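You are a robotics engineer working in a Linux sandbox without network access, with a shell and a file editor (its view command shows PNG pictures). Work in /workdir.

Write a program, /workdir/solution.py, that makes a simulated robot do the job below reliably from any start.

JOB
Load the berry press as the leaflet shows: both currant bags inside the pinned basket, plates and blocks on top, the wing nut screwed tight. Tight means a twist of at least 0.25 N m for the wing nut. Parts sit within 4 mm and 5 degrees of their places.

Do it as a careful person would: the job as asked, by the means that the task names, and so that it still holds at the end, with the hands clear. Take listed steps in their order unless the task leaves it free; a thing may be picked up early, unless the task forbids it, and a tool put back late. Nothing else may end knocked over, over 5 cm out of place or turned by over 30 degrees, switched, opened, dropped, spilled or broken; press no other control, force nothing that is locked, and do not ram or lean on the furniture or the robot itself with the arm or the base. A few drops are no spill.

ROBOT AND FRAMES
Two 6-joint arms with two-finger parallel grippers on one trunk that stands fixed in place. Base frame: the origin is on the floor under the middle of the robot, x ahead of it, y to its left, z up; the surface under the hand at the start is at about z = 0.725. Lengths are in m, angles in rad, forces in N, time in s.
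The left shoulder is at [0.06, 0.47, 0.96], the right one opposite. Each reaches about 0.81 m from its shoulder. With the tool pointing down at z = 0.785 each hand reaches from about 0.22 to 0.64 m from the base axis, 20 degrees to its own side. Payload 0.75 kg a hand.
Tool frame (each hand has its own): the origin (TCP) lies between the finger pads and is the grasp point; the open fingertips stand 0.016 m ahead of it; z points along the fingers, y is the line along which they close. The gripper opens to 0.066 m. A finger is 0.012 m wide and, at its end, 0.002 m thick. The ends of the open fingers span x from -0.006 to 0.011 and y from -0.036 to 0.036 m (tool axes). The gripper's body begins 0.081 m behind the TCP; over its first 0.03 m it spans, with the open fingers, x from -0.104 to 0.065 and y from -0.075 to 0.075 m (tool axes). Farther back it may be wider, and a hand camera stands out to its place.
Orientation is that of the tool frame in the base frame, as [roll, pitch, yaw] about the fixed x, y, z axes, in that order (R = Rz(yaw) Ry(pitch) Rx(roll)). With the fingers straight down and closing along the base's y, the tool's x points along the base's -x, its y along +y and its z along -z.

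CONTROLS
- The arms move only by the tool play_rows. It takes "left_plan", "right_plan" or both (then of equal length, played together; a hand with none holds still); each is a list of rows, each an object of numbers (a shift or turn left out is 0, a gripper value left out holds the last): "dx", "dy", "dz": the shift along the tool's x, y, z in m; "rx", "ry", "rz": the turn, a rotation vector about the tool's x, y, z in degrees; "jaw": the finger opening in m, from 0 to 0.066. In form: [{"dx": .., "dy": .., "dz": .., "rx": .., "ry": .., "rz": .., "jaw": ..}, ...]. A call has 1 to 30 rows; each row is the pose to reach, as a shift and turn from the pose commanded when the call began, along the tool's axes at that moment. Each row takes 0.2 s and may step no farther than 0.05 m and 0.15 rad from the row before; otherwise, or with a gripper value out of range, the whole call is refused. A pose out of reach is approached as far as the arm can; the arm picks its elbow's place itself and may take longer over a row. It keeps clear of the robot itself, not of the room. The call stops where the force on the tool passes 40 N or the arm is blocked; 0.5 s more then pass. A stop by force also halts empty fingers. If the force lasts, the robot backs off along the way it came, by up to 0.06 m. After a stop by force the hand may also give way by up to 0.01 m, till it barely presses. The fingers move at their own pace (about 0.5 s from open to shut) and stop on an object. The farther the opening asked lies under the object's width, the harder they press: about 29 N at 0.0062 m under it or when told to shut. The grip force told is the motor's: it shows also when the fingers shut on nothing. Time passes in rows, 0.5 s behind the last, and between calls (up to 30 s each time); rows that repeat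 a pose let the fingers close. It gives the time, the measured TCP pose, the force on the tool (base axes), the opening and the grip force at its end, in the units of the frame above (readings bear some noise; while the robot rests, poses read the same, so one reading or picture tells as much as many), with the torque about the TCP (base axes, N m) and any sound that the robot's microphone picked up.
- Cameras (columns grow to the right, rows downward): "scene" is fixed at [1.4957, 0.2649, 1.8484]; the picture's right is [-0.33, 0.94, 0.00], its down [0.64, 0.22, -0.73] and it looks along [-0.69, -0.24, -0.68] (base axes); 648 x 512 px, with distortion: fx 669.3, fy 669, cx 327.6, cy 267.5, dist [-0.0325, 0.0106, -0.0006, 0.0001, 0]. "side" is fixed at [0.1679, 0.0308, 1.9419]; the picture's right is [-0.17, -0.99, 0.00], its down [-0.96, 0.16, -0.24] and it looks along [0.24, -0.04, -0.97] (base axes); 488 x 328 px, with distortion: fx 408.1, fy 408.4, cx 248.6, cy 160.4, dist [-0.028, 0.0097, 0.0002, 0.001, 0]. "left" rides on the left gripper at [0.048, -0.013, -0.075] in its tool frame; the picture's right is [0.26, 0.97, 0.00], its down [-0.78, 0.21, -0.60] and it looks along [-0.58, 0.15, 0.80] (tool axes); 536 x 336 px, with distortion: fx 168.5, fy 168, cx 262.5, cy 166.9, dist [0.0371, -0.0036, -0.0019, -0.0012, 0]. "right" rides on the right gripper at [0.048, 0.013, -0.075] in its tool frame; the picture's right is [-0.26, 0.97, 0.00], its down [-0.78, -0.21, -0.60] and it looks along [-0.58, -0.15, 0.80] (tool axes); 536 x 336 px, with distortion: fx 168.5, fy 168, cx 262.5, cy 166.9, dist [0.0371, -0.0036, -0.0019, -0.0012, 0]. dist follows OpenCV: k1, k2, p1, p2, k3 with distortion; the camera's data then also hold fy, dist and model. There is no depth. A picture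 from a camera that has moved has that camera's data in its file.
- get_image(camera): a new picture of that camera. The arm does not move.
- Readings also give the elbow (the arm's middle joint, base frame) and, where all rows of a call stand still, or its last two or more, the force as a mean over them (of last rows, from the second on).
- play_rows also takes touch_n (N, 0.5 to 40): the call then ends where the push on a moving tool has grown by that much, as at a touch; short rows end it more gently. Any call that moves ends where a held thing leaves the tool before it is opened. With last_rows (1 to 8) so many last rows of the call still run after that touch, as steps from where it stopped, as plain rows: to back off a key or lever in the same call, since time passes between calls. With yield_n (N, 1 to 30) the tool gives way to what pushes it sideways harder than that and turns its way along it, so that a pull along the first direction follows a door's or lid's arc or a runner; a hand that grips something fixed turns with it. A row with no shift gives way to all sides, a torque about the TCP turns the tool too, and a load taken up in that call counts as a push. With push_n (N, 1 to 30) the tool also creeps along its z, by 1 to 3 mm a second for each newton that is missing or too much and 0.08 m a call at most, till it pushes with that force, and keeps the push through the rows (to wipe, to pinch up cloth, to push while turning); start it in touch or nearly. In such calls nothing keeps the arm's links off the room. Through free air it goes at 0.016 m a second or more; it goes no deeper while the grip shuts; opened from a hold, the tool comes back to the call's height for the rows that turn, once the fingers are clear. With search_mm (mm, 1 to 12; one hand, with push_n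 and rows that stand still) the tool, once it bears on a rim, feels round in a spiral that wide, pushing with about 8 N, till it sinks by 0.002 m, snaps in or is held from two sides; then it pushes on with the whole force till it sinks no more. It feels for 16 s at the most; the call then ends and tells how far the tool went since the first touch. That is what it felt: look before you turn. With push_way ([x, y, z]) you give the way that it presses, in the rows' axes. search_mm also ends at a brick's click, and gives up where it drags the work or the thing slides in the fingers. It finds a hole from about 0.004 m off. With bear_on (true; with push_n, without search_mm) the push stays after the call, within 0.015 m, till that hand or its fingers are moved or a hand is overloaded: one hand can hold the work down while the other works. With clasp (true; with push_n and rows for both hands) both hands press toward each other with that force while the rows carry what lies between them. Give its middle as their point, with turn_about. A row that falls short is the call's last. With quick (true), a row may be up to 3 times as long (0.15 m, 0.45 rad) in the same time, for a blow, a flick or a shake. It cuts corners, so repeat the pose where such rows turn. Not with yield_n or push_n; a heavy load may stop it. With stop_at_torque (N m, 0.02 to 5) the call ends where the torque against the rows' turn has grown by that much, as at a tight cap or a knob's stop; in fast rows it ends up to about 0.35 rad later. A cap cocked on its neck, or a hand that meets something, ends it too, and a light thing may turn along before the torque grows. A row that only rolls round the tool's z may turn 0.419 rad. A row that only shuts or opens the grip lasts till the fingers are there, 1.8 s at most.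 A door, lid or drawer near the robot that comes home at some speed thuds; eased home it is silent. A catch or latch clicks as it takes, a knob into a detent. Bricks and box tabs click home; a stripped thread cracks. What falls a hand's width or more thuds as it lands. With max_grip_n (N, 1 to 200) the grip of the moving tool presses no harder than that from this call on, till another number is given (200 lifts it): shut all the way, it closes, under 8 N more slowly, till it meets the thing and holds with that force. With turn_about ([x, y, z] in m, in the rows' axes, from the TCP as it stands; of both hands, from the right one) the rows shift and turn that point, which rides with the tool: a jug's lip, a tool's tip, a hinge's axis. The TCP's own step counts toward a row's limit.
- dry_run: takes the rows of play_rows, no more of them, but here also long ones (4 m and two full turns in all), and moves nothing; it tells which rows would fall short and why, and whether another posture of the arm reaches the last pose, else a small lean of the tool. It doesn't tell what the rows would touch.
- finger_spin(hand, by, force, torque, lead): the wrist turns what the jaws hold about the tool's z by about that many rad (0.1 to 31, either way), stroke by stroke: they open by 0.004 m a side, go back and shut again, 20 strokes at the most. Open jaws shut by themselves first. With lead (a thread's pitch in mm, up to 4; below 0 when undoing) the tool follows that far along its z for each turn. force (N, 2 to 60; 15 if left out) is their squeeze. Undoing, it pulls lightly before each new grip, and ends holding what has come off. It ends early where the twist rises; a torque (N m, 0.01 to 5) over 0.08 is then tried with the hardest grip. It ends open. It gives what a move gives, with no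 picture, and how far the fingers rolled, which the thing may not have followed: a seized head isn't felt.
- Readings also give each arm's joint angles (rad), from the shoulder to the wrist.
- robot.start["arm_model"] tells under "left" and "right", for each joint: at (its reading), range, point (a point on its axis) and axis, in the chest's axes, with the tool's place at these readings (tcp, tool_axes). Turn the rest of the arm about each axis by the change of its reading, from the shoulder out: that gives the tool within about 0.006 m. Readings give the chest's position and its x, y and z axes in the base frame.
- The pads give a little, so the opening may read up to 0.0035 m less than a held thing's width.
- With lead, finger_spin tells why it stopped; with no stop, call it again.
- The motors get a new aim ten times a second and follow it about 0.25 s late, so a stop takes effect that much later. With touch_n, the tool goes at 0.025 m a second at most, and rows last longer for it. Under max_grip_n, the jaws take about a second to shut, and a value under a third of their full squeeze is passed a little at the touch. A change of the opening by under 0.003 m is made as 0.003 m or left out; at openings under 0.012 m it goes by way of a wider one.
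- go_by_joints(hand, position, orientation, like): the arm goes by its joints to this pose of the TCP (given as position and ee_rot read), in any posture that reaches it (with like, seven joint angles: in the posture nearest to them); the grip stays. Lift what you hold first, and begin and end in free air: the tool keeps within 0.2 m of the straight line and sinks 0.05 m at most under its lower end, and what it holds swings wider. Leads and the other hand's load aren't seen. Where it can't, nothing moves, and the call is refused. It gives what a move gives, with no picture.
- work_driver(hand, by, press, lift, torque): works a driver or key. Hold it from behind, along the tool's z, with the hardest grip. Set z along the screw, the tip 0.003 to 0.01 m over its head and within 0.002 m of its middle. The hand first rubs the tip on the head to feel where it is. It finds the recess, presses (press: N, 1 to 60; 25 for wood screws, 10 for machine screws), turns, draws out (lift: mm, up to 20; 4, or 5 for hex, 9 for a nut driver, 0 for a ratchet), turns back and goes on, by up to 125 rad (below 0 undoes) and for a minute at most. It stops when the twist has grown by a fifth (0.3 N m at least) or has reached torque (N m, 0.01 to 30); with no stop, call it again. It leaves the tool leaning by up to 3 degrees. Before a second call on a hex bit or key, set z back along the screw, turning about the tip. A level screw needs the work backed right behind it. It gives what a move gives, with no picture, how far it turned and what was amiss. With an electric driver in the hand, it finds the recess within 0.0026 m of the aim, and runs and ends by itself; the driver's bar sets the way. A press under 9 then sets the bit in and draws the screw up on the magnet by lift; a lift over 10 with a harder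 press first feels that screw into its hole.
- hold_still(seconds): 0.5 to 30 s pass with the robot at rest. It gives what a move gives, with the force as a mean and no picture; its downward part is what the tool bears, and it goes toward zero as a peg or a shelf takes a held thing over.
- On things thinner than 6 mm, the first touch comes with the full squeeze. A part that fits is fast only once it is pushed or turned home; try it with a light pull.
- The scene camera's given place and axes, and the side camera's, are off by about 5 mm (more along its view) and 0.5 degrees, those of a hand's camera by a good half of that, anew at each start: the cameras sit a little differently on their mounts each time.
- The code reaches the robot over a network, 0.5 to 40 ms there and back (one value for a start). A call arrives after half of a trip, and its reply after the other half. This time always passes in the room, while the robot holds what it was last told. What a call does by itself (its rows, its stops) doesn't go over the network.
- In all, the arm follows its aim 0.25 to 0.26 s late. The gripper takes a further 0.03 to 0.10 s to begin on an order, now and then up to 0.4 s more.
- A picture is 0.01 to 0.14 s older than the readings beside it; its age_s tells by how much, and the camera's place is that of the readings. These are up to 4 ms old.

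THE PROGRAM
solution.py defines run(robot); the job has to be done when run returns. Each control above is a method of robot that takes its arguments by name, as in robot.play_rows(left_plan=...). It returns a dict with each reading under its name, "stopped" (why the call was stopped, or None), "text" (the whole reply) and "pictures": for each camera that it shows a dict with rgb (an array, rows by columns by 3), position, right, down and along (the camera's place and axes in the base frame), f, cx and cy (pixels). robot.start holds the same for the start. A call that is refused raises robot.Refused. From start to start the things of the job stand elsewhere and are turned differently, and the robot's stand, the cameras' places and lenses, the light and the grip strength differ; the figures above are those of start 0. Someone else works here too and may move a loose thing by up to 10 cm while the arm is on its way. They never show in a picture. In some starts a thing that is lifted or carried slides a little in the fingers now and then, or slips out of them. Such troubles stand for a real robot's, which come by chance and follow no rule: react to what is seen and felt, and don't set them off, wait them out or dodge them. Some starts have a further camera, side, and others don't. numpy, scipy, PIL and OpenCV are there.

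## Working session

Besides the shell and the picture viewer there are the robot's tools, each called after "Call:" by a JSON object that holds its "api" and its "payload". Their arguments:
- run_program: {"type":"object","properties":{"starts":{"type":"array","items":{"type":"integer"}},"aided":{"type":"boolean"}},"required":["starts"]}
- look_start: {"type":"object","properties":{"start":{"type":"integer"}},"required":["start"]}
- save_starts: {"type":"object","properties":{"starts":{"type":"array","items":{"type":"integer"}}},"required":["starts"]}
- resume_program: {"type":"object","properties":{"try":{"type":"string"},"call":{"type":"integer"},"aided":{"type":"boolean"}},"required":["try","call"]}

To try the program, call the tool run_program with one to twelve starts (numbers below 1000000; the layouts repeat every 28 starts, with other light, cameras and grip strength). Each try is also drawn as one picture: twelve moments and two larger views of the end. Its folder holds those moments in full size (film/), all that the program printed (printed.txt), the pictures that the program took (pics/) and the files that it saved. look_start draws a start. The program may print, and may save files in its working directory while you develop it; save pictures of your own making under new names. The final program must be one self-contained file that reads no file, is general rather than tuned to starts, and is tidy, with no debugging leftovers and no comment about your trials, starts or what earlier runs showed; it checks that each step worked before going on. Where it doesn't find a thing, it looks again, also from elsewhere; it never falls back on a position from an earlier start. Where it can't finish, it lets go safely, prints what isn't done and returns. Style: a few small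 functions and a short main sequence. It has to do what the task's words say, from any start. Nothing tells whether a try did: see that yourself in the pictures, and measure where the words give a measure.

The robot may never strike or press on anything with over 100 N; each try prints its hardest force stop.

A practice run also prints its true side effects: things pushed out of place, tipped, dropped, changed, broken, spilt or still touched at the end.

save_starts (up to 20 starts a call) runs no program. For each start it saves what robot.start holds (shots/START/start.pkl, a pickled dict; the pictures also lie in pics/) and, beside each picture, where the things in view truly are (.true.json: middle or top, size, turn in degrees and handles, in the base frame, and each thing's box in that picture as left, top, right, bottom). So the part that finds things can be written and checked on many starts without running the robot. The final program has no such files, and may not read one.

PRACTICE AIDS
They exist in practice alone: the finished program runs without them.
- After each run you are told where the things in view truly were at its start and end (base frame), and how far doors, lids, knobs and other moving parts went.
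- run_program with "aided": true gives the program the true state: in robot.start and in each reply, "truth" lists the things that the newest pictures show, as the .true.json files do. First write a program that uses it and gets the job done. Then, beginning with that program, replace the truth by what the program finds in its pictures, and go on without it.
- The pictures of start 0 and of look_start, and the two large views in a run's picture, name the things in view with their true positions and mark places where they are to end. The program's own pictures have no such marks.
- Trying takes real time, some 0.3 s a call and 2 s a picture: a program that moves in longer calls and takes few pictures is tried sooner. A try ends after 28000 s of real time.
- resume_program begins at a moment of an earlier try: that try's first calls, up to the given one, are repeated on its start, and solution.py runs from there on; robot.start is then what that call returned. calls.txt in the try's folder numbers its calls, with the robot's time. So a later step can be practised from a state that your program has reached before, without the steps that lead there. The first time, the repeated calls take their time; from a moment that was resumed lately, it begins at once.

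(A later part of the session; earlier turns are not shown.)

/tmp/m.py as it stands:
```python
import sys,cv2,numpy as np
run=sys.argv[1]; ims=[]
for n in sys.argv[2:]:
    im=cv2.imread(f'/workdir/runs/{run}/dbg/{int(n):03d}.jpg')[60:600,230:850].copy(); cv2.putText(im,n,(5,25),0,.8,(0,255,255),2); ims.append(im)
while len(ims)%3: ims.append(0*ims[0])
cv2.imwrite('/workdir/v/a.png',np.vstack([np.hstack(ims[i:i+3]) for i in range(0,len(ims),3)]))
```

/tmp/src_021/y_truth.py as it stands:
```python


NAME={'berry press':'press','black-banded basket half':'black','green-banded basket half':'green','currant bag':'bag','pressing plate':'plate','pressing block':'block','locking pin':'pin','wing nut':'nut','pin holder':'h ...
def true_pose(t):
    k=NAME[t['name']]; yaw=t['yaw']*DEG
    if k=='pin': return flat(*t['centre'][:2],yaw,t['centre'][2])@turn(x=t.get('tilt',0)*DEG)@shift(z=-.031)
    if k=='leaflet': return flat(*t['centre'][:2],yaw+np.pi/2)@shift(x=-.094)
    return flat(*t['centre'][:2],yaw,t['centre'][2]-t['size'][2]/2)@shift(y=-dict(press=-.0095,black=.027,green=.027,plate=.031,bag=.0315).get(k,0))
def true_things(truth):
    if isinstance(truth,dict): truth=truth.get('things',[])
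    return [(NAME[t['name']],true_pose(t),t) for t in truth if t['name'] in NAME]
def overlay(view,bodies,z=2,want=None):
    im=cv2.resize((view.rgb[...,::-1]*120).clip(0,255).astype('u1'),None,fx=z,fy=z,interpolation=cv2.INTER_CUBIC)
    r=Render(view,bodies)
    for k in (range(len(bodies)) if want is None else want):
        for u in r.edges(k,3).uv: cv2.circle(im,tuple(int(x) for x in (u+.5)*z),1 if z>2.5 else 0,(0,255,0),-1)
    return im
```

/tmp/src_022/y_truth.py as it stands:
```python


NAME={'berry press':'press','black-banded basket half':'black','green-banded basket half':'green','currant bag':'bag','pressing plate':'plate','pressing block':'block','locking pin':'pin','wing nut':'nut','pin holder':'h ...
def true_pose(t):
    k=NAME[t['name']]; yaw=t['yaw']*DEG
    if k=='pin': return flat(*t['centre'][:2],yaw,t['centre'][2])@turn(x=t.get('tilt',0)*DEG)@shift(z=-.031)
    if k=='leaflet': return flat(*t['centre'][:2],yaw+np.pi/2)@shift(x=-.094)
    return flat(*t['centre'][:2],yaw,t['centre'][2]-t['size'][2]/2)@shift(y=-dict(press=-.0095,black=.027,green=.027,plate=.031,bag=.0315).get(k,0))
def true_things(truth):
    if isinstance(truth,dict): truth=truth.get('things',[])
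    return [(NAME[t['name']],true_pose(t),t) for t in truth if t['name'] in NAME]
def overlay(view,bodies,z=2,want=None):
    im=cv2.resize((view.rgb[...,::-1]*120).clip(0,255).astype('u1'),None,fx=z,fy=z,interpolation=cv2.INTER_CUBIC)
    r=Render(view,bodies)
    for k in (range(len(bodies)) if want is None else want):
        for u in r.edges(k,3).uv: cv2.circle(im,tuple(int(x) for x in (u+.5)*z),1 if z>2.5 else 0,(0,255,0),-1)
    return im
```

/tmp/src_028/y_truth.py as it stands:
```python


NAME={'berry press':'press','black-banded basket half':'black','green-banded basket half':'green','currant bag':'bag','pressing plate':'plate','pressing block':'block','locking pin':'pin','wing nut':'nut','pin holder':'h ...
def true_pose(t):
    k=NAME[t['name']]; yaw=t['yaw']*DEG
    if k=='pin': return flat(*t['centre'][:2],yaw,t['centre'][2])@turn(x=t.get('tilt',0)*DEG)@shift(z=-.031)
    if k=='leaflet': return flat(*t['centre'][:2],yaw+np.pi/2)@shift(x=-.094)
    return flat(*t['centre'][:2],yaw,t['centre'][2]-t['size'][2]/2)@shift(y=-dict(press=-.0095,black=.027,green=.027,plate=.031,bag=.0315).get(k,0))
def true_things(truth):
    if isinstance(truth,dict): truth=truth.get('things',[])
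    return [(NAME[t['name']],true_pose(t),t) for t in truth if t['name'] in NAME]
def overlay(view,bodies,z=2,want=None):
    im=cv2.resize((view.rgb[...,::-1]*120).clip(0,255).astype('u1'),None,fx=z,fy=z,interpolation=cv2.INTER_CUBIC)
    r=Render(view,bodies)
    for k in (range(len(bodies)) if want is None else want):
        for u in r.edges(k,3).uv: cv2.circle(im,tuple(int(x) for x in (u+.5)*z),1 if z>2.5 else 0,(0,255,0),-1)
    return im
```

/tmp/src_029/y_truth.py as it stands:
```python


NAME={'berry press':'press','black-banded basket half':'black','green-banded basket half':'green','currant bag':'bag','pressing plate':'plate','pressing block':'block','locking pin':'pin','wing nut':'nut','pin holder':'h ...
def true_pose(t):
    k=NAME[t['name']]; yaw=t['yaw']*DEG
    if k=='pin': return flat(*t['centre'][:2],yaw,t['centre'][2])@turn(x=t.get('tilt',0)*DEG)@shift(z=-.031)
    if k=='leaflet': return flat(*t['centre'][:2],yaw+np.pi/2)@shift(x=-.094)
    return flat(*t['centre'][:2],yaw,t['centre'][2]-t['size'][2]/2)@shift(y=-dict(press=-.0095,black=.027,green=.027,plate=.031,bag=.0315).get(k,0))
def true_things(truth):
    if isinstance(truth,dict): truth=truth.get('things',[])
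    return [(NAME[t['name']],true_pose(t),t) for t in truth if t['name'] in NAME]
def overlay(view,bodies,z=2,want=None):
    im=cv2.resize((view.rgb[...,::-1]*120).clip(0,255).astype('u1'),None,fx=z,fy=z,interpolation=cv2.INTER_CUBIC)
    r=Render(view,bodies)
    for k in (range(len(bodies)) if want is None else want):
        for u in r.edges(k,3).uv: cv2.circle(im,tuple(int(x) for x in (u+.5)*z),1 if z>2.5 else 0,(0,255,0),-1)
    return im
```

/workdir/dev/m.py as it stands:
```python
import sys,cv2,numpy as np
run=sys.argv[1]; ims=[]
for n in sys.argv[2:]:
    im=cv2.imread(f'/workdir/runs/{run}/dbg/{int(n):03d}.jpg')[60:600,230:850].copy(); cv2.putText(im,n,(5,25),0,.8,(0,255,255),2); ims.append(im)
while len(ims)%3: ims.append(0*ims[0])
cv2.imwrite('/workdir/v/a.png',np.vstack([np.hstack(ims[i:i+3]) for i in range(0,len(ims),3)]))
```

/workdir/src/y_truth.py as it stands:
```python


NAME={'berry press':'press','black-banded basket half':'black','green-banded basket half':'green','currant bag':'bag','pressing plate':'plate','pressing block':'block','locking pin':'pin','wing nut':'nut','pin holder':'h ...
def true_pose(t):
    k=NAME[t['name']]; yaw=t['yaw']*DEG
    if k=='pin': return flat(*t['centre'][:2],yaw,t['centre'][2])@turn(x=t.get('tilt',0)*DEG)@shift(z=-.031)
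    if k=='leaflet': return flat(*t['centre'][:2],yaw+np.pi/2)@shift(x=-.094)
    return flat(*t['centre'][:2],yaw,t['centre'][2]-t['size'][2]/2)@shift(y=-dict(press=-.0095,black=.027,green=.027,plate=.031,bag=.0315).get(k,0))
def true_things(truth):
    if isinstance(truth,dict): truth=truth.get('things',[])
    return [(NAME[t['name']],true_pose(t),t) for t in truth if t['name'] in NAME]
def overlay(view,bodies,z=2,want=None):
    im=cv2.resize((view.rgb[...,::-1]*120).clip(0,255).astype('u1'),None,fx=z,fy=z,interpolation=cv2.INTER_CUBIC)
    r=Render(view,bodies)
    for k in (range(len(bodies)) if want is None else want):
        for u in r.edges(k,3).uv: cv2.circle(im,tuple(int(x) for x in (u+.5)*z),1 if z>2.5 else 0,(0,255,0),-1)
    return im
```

```bash
cd /workdir; ls; ls src backup; du -sh runs/* | tail -20; wc -l src/*.py; cat mk.sh
```

```text
__pycache__
backup
dev
explib.py
lg
lg.py
mk.sh
mont.py
pics
py
runs
shots
solution.py
src
start0
top.py
tr.py
v
backup:
final_033.py
final_039.py
src_029
src_031
src_032
src_037
src_039

src:
a_geom.py
b_shapes.py
c_vision.py
d_world.py
e_arm.py
f_plan.py
g_grasp.py
h_move.py
i_job.py
k_run.py
t_ctl.py
t_survey.py
y_truth.py
z_dbg.py
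16M	runs/041_start12
16M	runs/041_start15
14M	runs/041_start21
14M	runs/041_start22
13M	runs/041_start26
11M	runs/041_start8
19M	runs/041_start9
4.8M	runs/042_start26
938M	runs/043_start285
770M	runs/043_start287
782M	runs/043_start288
885M	runs/043_start289
758M	runs/043_start290
831M	runs/043_start291
752M	runs/043_start292
922M	runs/043_start293
909M	runs/043_start294
741M	runs/043_start295
808M	runs/043_start296
815M	runs/043_start297
    86 src/a_geom.py
   124 src/b_shapes.py
   297 src/c_vision.py
   363 src/d_world.py
   187 src/e_arm.py
   113 src/f_plan.py
   198 src/g_grasp.py
   226 src/h_move.py
   257 src/i_job.py
    14 src/k_run.py
    19 src/t_ctl.py
    10 src/t_survey.py
    17 src/y_truth.py
    94 src/z_dbg.py
  2005 total
#!/bin/bash
# mk.sh [state.pkl] [extra.py]: development build
cd /workdir; cat src/[a-k]_*.py src/y_truth.py src/z_dbg.py > solution.py
[ -n "$1" ] && echo "RESUME='/workdir/$1'" >> solution.py
[ -n "$2" ] && cat $2 >> solution.py
python -m py_compile solution.py
```

```bash
cd /workdir; W=200 ./lg 043_start291 66 92 2>&1 | head -80
```

```text
 66 r [404 -45 100] w42.8 *bag:.63 hand (-0.3 -2.9 0.8 1.1 -0.8 -0.3) goal (0.7 -0.3 -1.5 0.1 0.0 -0.1)
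>> let_go c161 
 67 r [403 -45 149] w48.7
>> install c164 
>> correction c164 
 68 r [397 -35 247] w65.7
 69 r [404 -13 251] w65.7
 seat bag 0 .74 est(-1.1 1.8 32.5 -0.3 0.7 -0.9) true(0.1 2.8 34.5 0.0 0.0 -1.0) tilt 0
 seat bag 1 1.03 est(1.0 -0.9 33.9 -2.6 -0.3 -179.4) true(2.2 -0.4 34.5 0.0 0.0 179.0) tilt 0
PRINT The bag sits badly and is taken again.
>> take c170 bag left cost 2.6 seat (1, 0) contact [-18. 29.53 58. ] toolz [0.5, 0.04, -0.87] spare 0.016 rough False
 70 l [371 9 147] w58.9
 71 l [373 8 115] w58.9
PRINT Trying again: the fingers did not get round the bag
>> recover c177 
>> let_go c177 
>> install c186 
>> correction c186 
 jump left [ 2. 0. 29.]
 72 l [404 2 242] w63.5
 73 l [401 26 243] w63.5
 seat bag 0 1.21 est(-0.4 4.4 34.0 0.2 -0.3 -2.0) true(-1.0 8.2 34.5 0.0 0.0 0.0) tilt 0
PRINT The bag sits badly and is taken again.
>> take c192 bag right cost 2.5 seat (0, 0) contact [24. 28.38 58. ] toolz [-0.34, 0.04, -0.94] spare 0.016 rough False
 74 r [400 -46 155] w58.6
 75 r [400 -45 121] w58.6
 jump right [ 6. 7. 33.]
 76 r [400 -49 123] w40.3 *bag:.61 hand (-3.5 -2.6 -1.3 1.7 -4.3 -3.4)
>> lower c203 
 77 r [402 -58 186] w40.3 *bag:.64 hand (-3.5 -2.6 -1.3 1.8 -4.3 -3.4) goal (5.3 -13.4 86.9 -0.0 0.4 -0.0)
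 78 r [398 -49 125] w40.3 *bag:.65 hand (-3.5 -2.6 -1.3 1.8 -4.3 -3.4) goal (1.4 -4.8 26.0 -0.1 0.3 -0.1)
 79 r [396 -46 112] w40.3 *bag:.62 hand (-3.5 -2.6 -1.3 1.8 -4.2 -3.4) goal (0.3 -1.2 13.2 0.0 0.1 0.2)
 80 r [397 -44 101] w40.3 *bag:.61 hand (-3.5 -2.6 -1.3 1.8 -4.2 -3.4) goal (1.8 1.1 2.1 0.3 -0.4 0.3)
 81 r [398 -44 100] w40.3 *bag:.59 hand (-3.5 -2.6 -1.3 1.8 -4.2 -3.4) goal (2.0 1.0 1.9 0.5 -0.2 -0.0)
>> let_go c213 
 82 r [396 -43 150] w46.5
>> install c216 
>> correction c216 
 83 r [397 -32 245] w66.0
 84 r [404 -12 250] w66.0
 seat bag 0 .72 est(-3.6 0.7 34.7 -0.9 1.0 -1.5) true(-2.7 2.9 34.5 0.0 0.0 -2.0) tilt 0
 seat bag 1 .88 est(2.1 -0.8 33.8 -0.2 0.5 -179.1) true(1.8 -1.3 34.5 0.0 0.0 179.0) tilt 0
 85 l [622 304 251] w63.5
>> take c225 black left cost 2.9 seat (0, 0) contact [-43.58 42.68 86. ] toolz [0.45, 0.46, -0.77] spare 0.016 rough False
 86 l [646 302 139] w24.5
 87 l [646 298 110] w24.5
PRINT Trying again: the fingers did not get round the black
>> recover c231 
>> let_go c231 
>> install c233 
>> correction c233 
 88 l [401 2 251] w66.0
 89 l [400 26 243] w66.0
 seat bag 0 .85 est(-3.9 1.4 34.7 -0.7 0.9 -1.8) true(-2.7 2.9 34.5 0.0 0.0 -2.0) tilt 0
 seat bag 1 .78 est(2.0 -0.9 34.1 -0.1 0.7 -179.7) true(1.8 -1.3 34.5 0.0 0.0 179.0) tilt 0
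 90 l [622 301 251] w66.0
>> take c240 black left cost 3.0 seat (0, 0) contact [-43.58 42.68 86. ] toolz [0.45, 0.46, -0.77] spare 0.016 rough False
 91 l [644 296 144] w24.5
 92 l [646 295 117] w24.5
```

```bash
cd /workdir; cp -r src backup/src_043; cat src/e_arm.py src/h_move.py
```

```text
# ---------------------------------------------------------------- arms

def eased(rows):
    """Shares of a way that takes about that many rows at full pace, and begins and ends gently."""
    t = np.linspace(0, 1, int(1.5 * rows) + 3)[1:]
    return np.sin(t * np.pi / 2) ** 2


def straight(start, end, pace=0.03):
    step = gap(end, start)
    return [nudge(start, step * t) for t in eased(max(norm(step[:3]) / pace, norm(step[3:]) / 0.1))]


def wiggle(T, reach):
    """Poses that spiral out from T, sideways and in heading, and back again."""
    t = np.linspace(0, 1, 28)[1:]
    size, a = reach * np.minimum(1, 4 * np.minimum(t, 1 - t)), 6 * np.pi * t
    return [nudge(T, step) for step in np.c_[np.cos(a), np.sin(a), 0 * a, 0 * a, 0 * a, .6 * np.sin(a * 2 / 3)]
            * size[:, None] * spread(1, 1)] if reach else []


class Arm:
    """One arm: kinematics, and moves that make up for the friction in its joints."""

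    LOWEST = np.array([-2.0, 0.15, 0.33, -2.2, 0.25, -2.95])
    HIGHEST = np.array([2.0, 2.2, 2.5, 2.2, 2.1, 2.95])
    LAG = np.array([[-.13, .25, -.8, -.2, -.2, -.2], [.13, 2.65, .05, .2, .2, .2]]) * DEG
    LAG_RANGE = np.array([.15, .6, .6, .2, .3, .2]) * DEG

    def __init__(self, robot, name):
        model = robot.start["arm_model"][name]
        shoulder, elbow, wrist = np.array(model["point"])[[1, 3, 5]]
        self.robot, self.name = robot, name
        self.side = np.sign(shoulder[1])
        self.shoulder = shoulder + robot.start["chest position"]
        self.upper, self.fore, self.hand = norm([elbow - shoulder, wrist - elbow, model["tcp"] - wrist], axis=1)
        self.lag = self.LAG.copy()
        self.jaw = OPEN
        self.errors = np.zeros(12)  # Offsets of the six joints, and a nudge of the tool for all else.
        self.greys, self.mounts, self.mount = [], [], None
        self.load = self.source = self.in_hand = self.imprint = None
        self.note(robot.start)
        self.sent = self.read

    @property
    def true(self):
        """Where the tool really is, as far as the pictures tell."""
        return self.reached(self.joints(self.read))

    def picture(self):
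        """Takes a picture. The first few also serve to find out how the camera sits on the hand."""
        view = View(self.robot.get_image(camera=self.name)["pictures"][self.name], self.greys)
        self.greys.append(view.grey)
        if len(self.mounts) < 7:
            self.mounts.append(camera_mount(copy(view), self.read, self.width))
            self.mount = nudge(self.mounts[0], np.median([gap(m, self.mounts[0]) for m in self.mounts], 0))
        return view

    def joints(self, T):
        """Azimuth, lift, elbow bend, forearm roll, wrist pitch and spin for tool poses."""
        a, b = self.upper, self.fore
        wrist = T[..., :3, 3] - self.hand * T[..., :3, 2] - self.shoulder
        far = norm(wrist, axis=-1)
        azimuth = np.arctan2(wrist[..., 1], wrist[..., 0])
        bend = np.arccos(((far ** 2 - a * a - b * b) / (2 * a * b)).clip(-1, 1))
        lift = np.arcsin(wrist[..., 2] / far) + np.arctan2(b * np.sin(bend), a + b * np.cos(bend))
        forearm = Rotation.from_euler("ZY", np.stack([azimuth, bend - lift], -1)).inv().as_matrix()
        G = forearm @ T[..., :3, :3] @ rot((0, -np.pi / 2, 0))
        return np.stack([azimuth, lift, bend, np.arctan2(G[..., 1, 0], -G[..., 2, 0]),
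                         np.arccos(G[..., 0, 0].clip(-1, 1)), np.arctan2(G[..., 0, 1], G[..., 0, 2])], -1)

    def tool(self, q):
        azimuth = rot((0, 0, q[0]))
        forearm = azimuth @ rot((0, q[2] - q[1], 0))
        R = forearm @ Rotation.from_euler("XYX", q[3:]).as_matrix() @ rot((0, np.pi / 2, 0))
        elbow = self.shoulder + self.upper * azimuth @ [np.cos(q[1]), 0, np.sin(q[1])]
        return pose(elbow + self.fore * forearm[:, 0] + self.hand * R[:, 2], R)

    def reached(self, readings):
        return nudge(self.tool(readings + self.errors[:6]), self.errors[6:])

    def readings(self, T):
        """What the joints read with the tool at these true poses, or as near to them as it reaches."""
        q = self.joints(self.within_reach(nudge(T, -self.errors[6:]))) - self.errors[:6]
        q[..., 4] = np.minimum(q[..., 4], self.HIGHEST[4] + .03)
        return q

    def sway(self, T):
        """How each of the errors nudges the tool at a pose."""
        q = self.joints(T)
        return np.c_[np.transpose([gap(self.tool(q + 1e-5 * e), self.tool(q)) / 1e-5 for e in np.eye(6)]), np.eye(6)]

    def within_reach(self, T):
        """Draws poses in toward the shoulder where the elbow would be nearly straight."""
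        wrist = T[..., :3, 3] - self.hand * T[..., :3, 2] - self.shoulder
        longest = (self.upper + self.fore) * np.cos(self.LOWEST[2] / 2)
        share = np.sqrt(longest ** 2 - wrist[..., 2:] ** 2) / norm(wrist[..., :2], axis=-1, keepdims=True)
        T = T.copy()
        T[..., :2, 3] -= wrist[..., :2] * (1 - share).clip(0)
        return T

    def forearm(self, T):
        """Points along the underside of the forearm for tool poses."""
        azimuth, lift, bend = np.moveaxis(self.joints(T)[..., None, :3], -1, 0)
        slope = lift - bend
        way = np.stack([np.cos(slope) * np.cos(azimuth), np.cos(slope) * np.sin(azimuth), np.sin(slope)], -1)
        return apply(T, np.array([[0, 0, -self.hand]])) - way * np.linspace(.04, .2, 7)[:, None] - [0, 0, .04]

    def margin(self, T):
        """How far (rad) the joints stay from their limits with the tool at these true poses. The lift counts triple."""
        q = self.joints(T) - self.errors[:6]
        return (np.minimum(q - self.LOWEST, self.HIGHEST - q) * [1, 3, 1, 1, 1, 1]).min(-1)

    def note(self, reply):
        rotation = Rotation.from_euler("xyz", reply[self.name + "_ee_rot"]).as_matrix()
        self.read = pose(reply[self.name + "_position"], rotation)
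        self.width = reply[self.name + "_width"]
        self.reply = reply

    def jump(self, T):
        """Goes to a pose by the joints, if the robot finds a way. That also makes the commanded pose known."""
        angles = Rotation.from_matrix(T[:3, :3]).as_euler("xyz")
        with suppress(self.robot.Refused):
            self.note(self.robot.go_by_joints(hand=self.name, position=T[:3, 3].tolist(), orientation=angles.tolist()))
            self.sent = T

    def give_up(self, reason):
        self.jump(self.read)
        raise Trouble(f"the {self.name} arm was stopped: {reason}")

    def play(self, aims, **guard):
        """Commands these poses one after the other, in rows short enough for the robot."""
        poses = [self.sent]
        for aim in aims:
            last, step = poses[-1], gap(aim, poses[-1])
            count = int(max(norm(step[:3]) / 0.048, norm(step[3:]) / 0.145)) + 1
            poses += [nudge(last, step * (k + 1) / count) for k in range(count)]
        for first in range(1, len(poses), 30):
            steps = [gap(inv(self.sent) @ T, np.eye(4)) / spread(1000, 1) for T in poses[first:first + 30]]
            rows = [dict(zip(("dx", "dy", "dz", "rx", "ry", "rz"), step.tolist()), jaw=self.jaw) for step in steps]
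            self.note(self.robot.play_rows(**{self.name + "_plan": rows}, **guard))
            self.sent = self.read if self.reply["stopped"] else poses[first + len(rows) - 1]
            if self.reply["stopped"] or norm(gap(self.sent, self.read)[:3]) > .08:
                self.give_up(self.reply["stopped"] or "it fell short")
            if self.load and self.width < EMPTY:
                self.give_up("the fingers are empty")

    def follow(self, path, free=True, **guard):
        """Leads the tool through poses. Each joint is commanded ahead by its lag for the way that it moves.

        The shoulder's lag grows with the reach. In free air, what is left of the error corrects the lags.
        """
        at, aim, way, aims = self.joints(self.read), self.joints(self.sent), np.full(6, -1), []
        for q, T in zip(self.readings(np.array(path)), path):
            moves, lag = np.abs(q - at) > 0.05 * DEG, self.lag.copy()
            lag[:, 1] *= .4 + 1.2 * norm((T[:3, 3] - self.shoulder)[:2])
            way = np.where(moves, q > at, way)
            aim = np.where(moves, q + lag[way, range(6)], aim)
            at = np.where(moves, q, at)
            aims.append(self.tool(aim))
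        self.play(aims + aims[-1:], **guard)
        if free and norm(gap(self.tool(at), self.read)[:2]) > .02:
            self.give_up("it strayed")
        if free and norm(gap(self.tool(at), self.read)[:3]) > .007:
            self.jump(self.sent)  # A row that falls short leaves the robot's commanded pose apart from this one.
        if free:
            moved = np.flatnonzero(way >= 0)
            self.lag[way[moved], moved] += 0.3 * (at - self.joints(self.read))[moved]
            self.lag = self.lag.clip(self.LAG - self.LAG_RANGE, self.LAG + self.LAG_RANGE)

    def line(self, goal, pace=0.02, free=True):
        self.follow(straight(self.true, goal, pace), free)

    def grip(self, opening):
        """Moves the fingers, once the hand no longer bears down on anything."""
        for _ in range(8):
            if self.reply[self.name + "_wrist_force"][2] > 11:
                self.play([shift(z=MM) @ self.sent])
        for _ in range(3):
            with suppress(Trouble):
                self.jaw = min(opening, OPEN)
                return self.play([self.sent] * 3)
            self.jaw = min(max(self.width, 0), OPEN)  # The fingertips may have caught on the table.
            self.line(shift(z=1.5 * MM) @ self.true, free=False)
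        raise Trouble("the fingers cannot move")


# ---------------------------------------------------------------- finding and carrying

SURVEY = ((.47, .03), (.27, .06), (.27, .38), (.42, .36), (.56, .38), (.7, .4), (.64, .14))
# The way into a seat, in mm: heights over the seat and distances kept from the spindle. The points in the air
# tell how well to hit them; at those inside the part may catch; trim is how well it should stand in the end.
Way = namedtuple("Way", "over inside trim")
HALF_IN = ((62, 0), (40, 0), (16, 2), (-3, 2), (-2, -1))
WAYS_IN = dict(bag=Way(((90, 14, 6), (28, 3, 3), (13, 1, 1.5)), ((-2, 0),), 2),
               black=Way(((108, 3, 5), (82, 0, 1.5)), HALF_IN, np.inf),
               green=Way(((110, 5, 4), (82, 0, 1.5)), HALF_IN, np.inf),
               pin=Way(((62, 0, 3), (46, 0, 1.2)), ((33, 0), (18, 0), (-3, 0)), np.inf),
               plate=Way(((62, 12, 5), (43, 2, 3), (33, 0, 1.2)), ((21, 0), (9, 0), (-4, 0)), 1.2),
               block=Way(((38, 10, 5), (21, 1, 3), (11, 0, 1.2)), ((-3, 0),), 1),
               nut=Way(((28, 0, 3), (12, 0, 1)), ((-3, 0),), np.inf))
ONTO_TABLE = Way(((30, 0, 9), (10, 0, 6)), ((-2, 0),), np.inf)


def look_at(world, point, distance, arms=None, anew=(), yaw=0.0):
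    arm = view_of(world, np.array(point), distance, arms, yaw)
    return arm and world.look(arm, anew)


def survey(world):
    """Looks over the table with both hands' cameras, till all parts are found."""
    for arm in world.arms:
        arm.jump(home(arm))
    for arm, (x, y) in product(world.arms, SURVEY):
        look_at(world, (x, y * arm.side, TABLE), .3, [arm])
    search(world, *COUNTS)
    points = np.concatenate([apply(t.T, t.mesh.cloud)[:, :2] for t in world.known() if t.loose])
    world.extent = points.min(0), points.max(0)
    return True


def search(world, *urgent):
    """Looks for missing things where they are suspected, and for the urgent kinds all over the table."""
    spots, seen = [(x + more, y + more, TABLE) for more in (0, .06) for y in (.1, .3, .5, -.1, -.3, -.5)
                   for x in (.25, .37, .49, .61, .73)], []
    while wanted := {t.kind for t in world.missing() if t.loose}:
        hints = [hint for hint in world.hints if hint.kind in wanted and not world.taken(hint.spot)
                 and all(norm(hint.spot - spot) > .03 for spot in seen)]
        if hints and len(seen) < 15:
            seen.append(max(hints, key=attrgetter("weight")).spot)
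            look_at(world, seen[-1], .2)
        elif spots and wanted & set(urgent):
            look_at(world, spots.pop(0), .25, yaw=.6 * (-1) ** len(spots))
        else:
            break
    world.hints = [hint for hint in world.hints if hint.kind in wanted and hint.weight == LAST_SEEN]


def at_hand(world, kind):
    """The things of a kind that are not in their places yet. If none is known, it is searched for."""
    for urgent in ((), (kind,)):
        search(world, *urgent)
        if found := [t for t in world.known(kind) if t not in world.placed.values()]:
            return found
    raise Failure(f"the {kind} is not to be found")


def confirm(world, thing):
    """Makes sure that the last picture showed a loose thing where it was thought to be."""
    if thing.T is not None and thing.loose and (thing.fit or 0) < .55 * GOOD_FIT[thing.kind]:
        world.lose(thing, thing.middle)
    if thing.T is None:
        raise Trouble(f"the {thing.kind} is not where it was")


def inspect(world, thing):
    """Looks at a thing from near by, and makes sure of its pose."""
    look_at(world, thing.middle, .11 + thing.mesh.radius, anew=[thing])
    confirm(world, thing)


def take(world, move):
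    """Brings the fingers round a thing, looking twice on the way, and shuts them on it."""
    arm, thing, grasp = move.arm, move.thing, move.grasp
    arm.jaw = min(grasp.width + move.spare, OPEN)
    start = thing.T
    thing.mishaps.append(grasp.tool)  # Until the move has come to a good end.
    travel(world, arm, shift(z=.05) @ start @ grasp.tool)
    for height in (.018, -.0015 * (thing.kind != "pin")):  # Round a lying pin, the fingers just clear the table.
        world.look(arm)
        confirm(world, thing)
        if norm(gap(thing.T, start)[:3]) > .012:
            raise Trouble(f"the {thing.kind} has shifted")
        arm.line(shift(z=height) @ thing.T @ grasp.tool, free=height > 0)
    if norm(gap(arm.true, thing.T @ grasp.tool)[:3]) > .006:
        raise Trouble(f"the fingers did not get round the {thing.kind}")
    arm.grip(0)
    if not -.007 < arm.width - grasp.width < .005 + .007 * grasp.rough:
        raise Trouble(f"the {thing.kind} is not well between the fingers")
    arm.load, arm.source, arm.in_hand, arm.imprint = thing, thing.T, inv(arm.true) @ thing.T, None
    world.unseat(thing)


def gauge_pin(world, arm, goal):
    """A pin may swing between the fingers, which shows only at its tip. Looks at that before three backgrounds."""
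    degrees, scores = np.arange(-40, 41), 0
    swings = np.array([pose(PAD) @ turn(y=angle * DEG) @ pose(-PAD) for angle in degrees])
    for height in (120, 95, 70):
        travel(world, arm, shift(z=height * MM) @ goal(height) @ inv(arm.in_hand))
        view = world.look(arm)
        scores += tip_scores(view, arm.true @ swings @ arm.in_hand) / 3
    if scores.max() > scores[abs(degrees) < 4].max() + .15:
        arm.in_hand = swings[scores.argmax()] @ arm.in_hand
        arm.load.T = arm.true @ arm.in_hand
        if not options(world, arm.load, [goal(0)], False, [present_grasp(arm)], [arm]):
            raise Trouble("the pin has swung between the fingers")


class Descent:
    """A load on its way down. For each height (mm) on the way, goal gives the pose that it is to end in."""

    def __init__(self, world, arm, goal):
        self.world, self.arm, self.goal, self.held = world, arm, goal, None

    def tool(self, height, out):
        """The tool's pose with the load that high over its goal, and that much farther from the spindle."""
        T = shift(z=height * MM) @ self.goal(height)
        if out:
            away = (apply(T, self.arm.load.mesh.middle[None])[0] - self.world.press.T[:3, 3])[:2]
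            T = shift(*away / norm(away) * out * MM) @ T
        return T @ inv(self.arm.in_hand)

    def miss(self, height, out):
        """How far (mm) each point of the load's foot is from where it should be."""
        foot = apply(self.arm.in_hand, self.arm.load.mesh.foot)
        return (apply(self.arm.true, foot) - apply(self.tool(height, out), foot)) / MM

    def height(self):
        return self.miss(0, 0)[:, 2].mean()

    def watch(self):
        self.world.look(self.arm)
        if self.held is not None and norm(gap(self.arm.in_hand, self.held)[3:]) > 10 * DEG:
            raise Trouble(f"the {self.arm.load.kind} has turned between the fingers")

    def steer(self, height, out, tolerance):
        """Moves and looks by turns, till the load is at a point of the way."""
        for attempt in range(5):
            if norm(self.miss(height, out) * [1, 1, .3 * (height > 0)], axis=1).max() < tolerance * (1 + attempt / 4):
                break
            self.arm.line(self.tool(height, out), .012, free=height > 0)
            self.watch()

    def slide(self, height, out):
        """Goes on to a point of the way, with ever wider wiggles while the load catches. Tells whether it got there."""
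        for reach in (0, 1.5, 2.5, 3.5):
            if reach > 2:
                self.arm.imprint = None
                self.steer(self.height() + 5, out, 1.5)
            aim = self.tool(height, out)
            self.arm.follow(straight(self.arm.true, aim, .01) + wiggle(aim, reach), free=False)
            self.watch()
            if self.miss(max(height, 0), out)[:, 2].max() < 4 + (height > 0) + reach / 2:
                return True
        return False


def lower(world, arm, goal, way):
    """Leads the load along a way down to its goal. Tells whether it got down."""
    descent = Descent(world, arm, goal)
    if norm((apply(arm.true, HAND) - apply(descent.tool(0, 0), HAND))[:, :2], axis=1).max() > .025:
        travel(world, arm, descent.tool(*way.over[0][:2]))
        world.look(arm)
        if way is not ONTO_TABLE:
            confirm(world, world.press)
    if way is not ONTO_TABLE:
        descent.held = arm.in_hand
    for point in [point for point in way.over[:-1] if point[0] < descent.height() + 15] + [way.over[-1]]:
        descent.steer(*point)
    if not all(descent.slide(*point) for point in way.inside):
        return descent.height() < 6
    descent.steer(-1, 0, way.trim)
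    return True


def let_go(world, arm):
    """Opens the fingers as far as there is room, and draws the hand up."""
    thing, terrain = arm.load, Terrain(world, [arm.load])
    arm.load = None
    openings = [o for o in arm.width + MM * np.array([22, 17, 13, 10])
                if terrain.room(apply(arm.true, hand_points(o)), .006) > .003]
    arm.grip(max(openings + [arm.width + .006, .014]))
    if thing:
        world.loosen(thing, thing.T, spread(1.5, 2))
    if thing and thing.kind in HALVES and inv(arm.in_hand)[2, 3] < .06:  # The fingers are under the half's eye.
        arm.line(arm.true @ shift(z=-.04), free=False)
    arm.line(shift(z=.05) @ arm.true, free=False)


def carry(world, move):
    """Takes a thing and sets it down, in its seat or on the table."""
    arm, thing, seat = move.arm, move.thing, move.seat
    take(world, move)
    arm.line(shift(z=.03) @ arm.true)
    world.look(arm)
    goal, way = (partial(seat_pose, world, seat), WAYS_IN[thing.kind]) if seat else (lambda _: move.where, ONTO_TABLE)
    if seat and thing.kind == "pin":
        gauge_pin(world, arm, goal)
    if not lower(world, arm, goal, way):
        raise Trouble(f"the {thing.kind} does not go down into its place")
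    if seat:
        world.placed[seat.kind, seat.side] = thing
        world.press.loose = thing.loose = False
    thing.mishaps.pop()
    let_go(world, arm)
    world.look(arm)


def recover(world):
    """After trouble: sets a load that is still held down on the table, and clears the hands."""
    for arm in world.arms:
        thing = arm.load
        if thing and arm.width < EMPTY:
            world.lose(thing, np.r_[arm.true[:2, 3], TABLE])
            arm.load = None
        elif thing:
            spot = stopover(world, thing, [Option(0, arm, present_grasp(arm), None, TIGHT_SPARE)]).where
            lower(world, arm, lambda _: arm.source if spot is None else spot, ONTO_TABLE)
        if arm.true[2, 3] < TABLE + .25:
            let_go(world, arm)
        arm.load = None
```

```bash
cd /workdir; grep -n "" runs/043_start291/log.txt | sed -n '1,5p' | cut -c1-200; grep -n "c17[0-9]\|c22[5-9]\|c23[0-2]" runs/043_start291/log.txt | cut -c1-220; sed -n '168,180p;224,233p' runs/043_start291/forces.txt | cut -c1-220
```

```text
1:   jump left [-1.  1.  3.]
2:   jump right [-1. -2.  4.]
3:  1 c4 16s l [480 109 293] w66.0 pre:0.57 hol:0.76 nut:0.62
4:  2 c6 29s l [280  59 302] w66.0 pre:0.46 gre:0.52 pla:0.71 nut:0.62
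5:  3 c8 36s l [284 377 309] w66.0 gre:0.54 hol:0.77 blo:0.78 nut:0.67 pin:0.33
100: 69 c170 258s r [404 -13 251] w65.7 pre:0.44 bag:0.61 bag:0.46 blo:0.77
104:>> take c170 bag left cost 2.6 seat (1, 0) contact [-18.    29.53  58.  ] toolz [0.5, 0.04, -0.87] spare 0.016 rough False
105: 70 c174 266s l [371   9 147] w58.9 pre:0.47 bag:0.36 bag:0.63
106: 71 c176 267s l [373   8 115] w58.9 pre:0.50 bag:0.35 bag:0.55
108:>> recover c177 
109:>> let_go c177 
136: 85 c225 325s l [622 304 251] w63.5 bla:0.60
137:>> take c225 black left cost 2.9 seat (0, 0) contact [-43.58  42.68  86.  ] toolz [0.45, 0.46, -0.77] spare 0.016 rough False
138: 86 c228 330s l [646 302 139] w24.5 bla:0.50 blo:0.72
139: 87 c230 332s l [646 298 110] w24.5 bla:0.49
141:>> recover c231 
142:>> let_go c231 
281 107 [-1  1 -7]
283 108 [  8 -11   1]
285 109 [ 1 -2  3]
287 110 [ 2 -4  2]
289 111 [ 2 -3  2]
291 112 [ 1 -2  1]
293 113 [ 3 -2 12]
295 114 [-9 13  2]
297 115 [-6  9  0]
298 115 [ 0  1 -5]
300 116 [ 12 -17   4]
302 117 [  9 -12   2]
304 118 [ 9 -2 -1]
379 148 [-3  2  1]
381 149 [ 4 -1  4]
383 150 [2 0 2]
385 151 [0 1 2]
387 152 [2 0 3]
389 153 [0 2 5]
391 154 [-3  3  4]
392 154 [-1  0 -6]
394 155 [ 13 -18   4]
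395 155 [ 13 -17   4]
```

```bash
cd /workdir; sed -n '175,179p;229,233p' runs/043_start291/calls.txt | cut -c1-260; python dev/m.py 043_start291 70 71 86 87 91 92
```

```text
175 376.1 s play_rows
176 376.1 s get_image
177 377.5 s play_rows
178 378.3 s play_rows
179 379.0 s play_rows
229 487.6 s play_rows
230 487.6 s get_image
231 489.0 s play_rows
232 490.4 s play_rows
233 492.1 s play_rows
```

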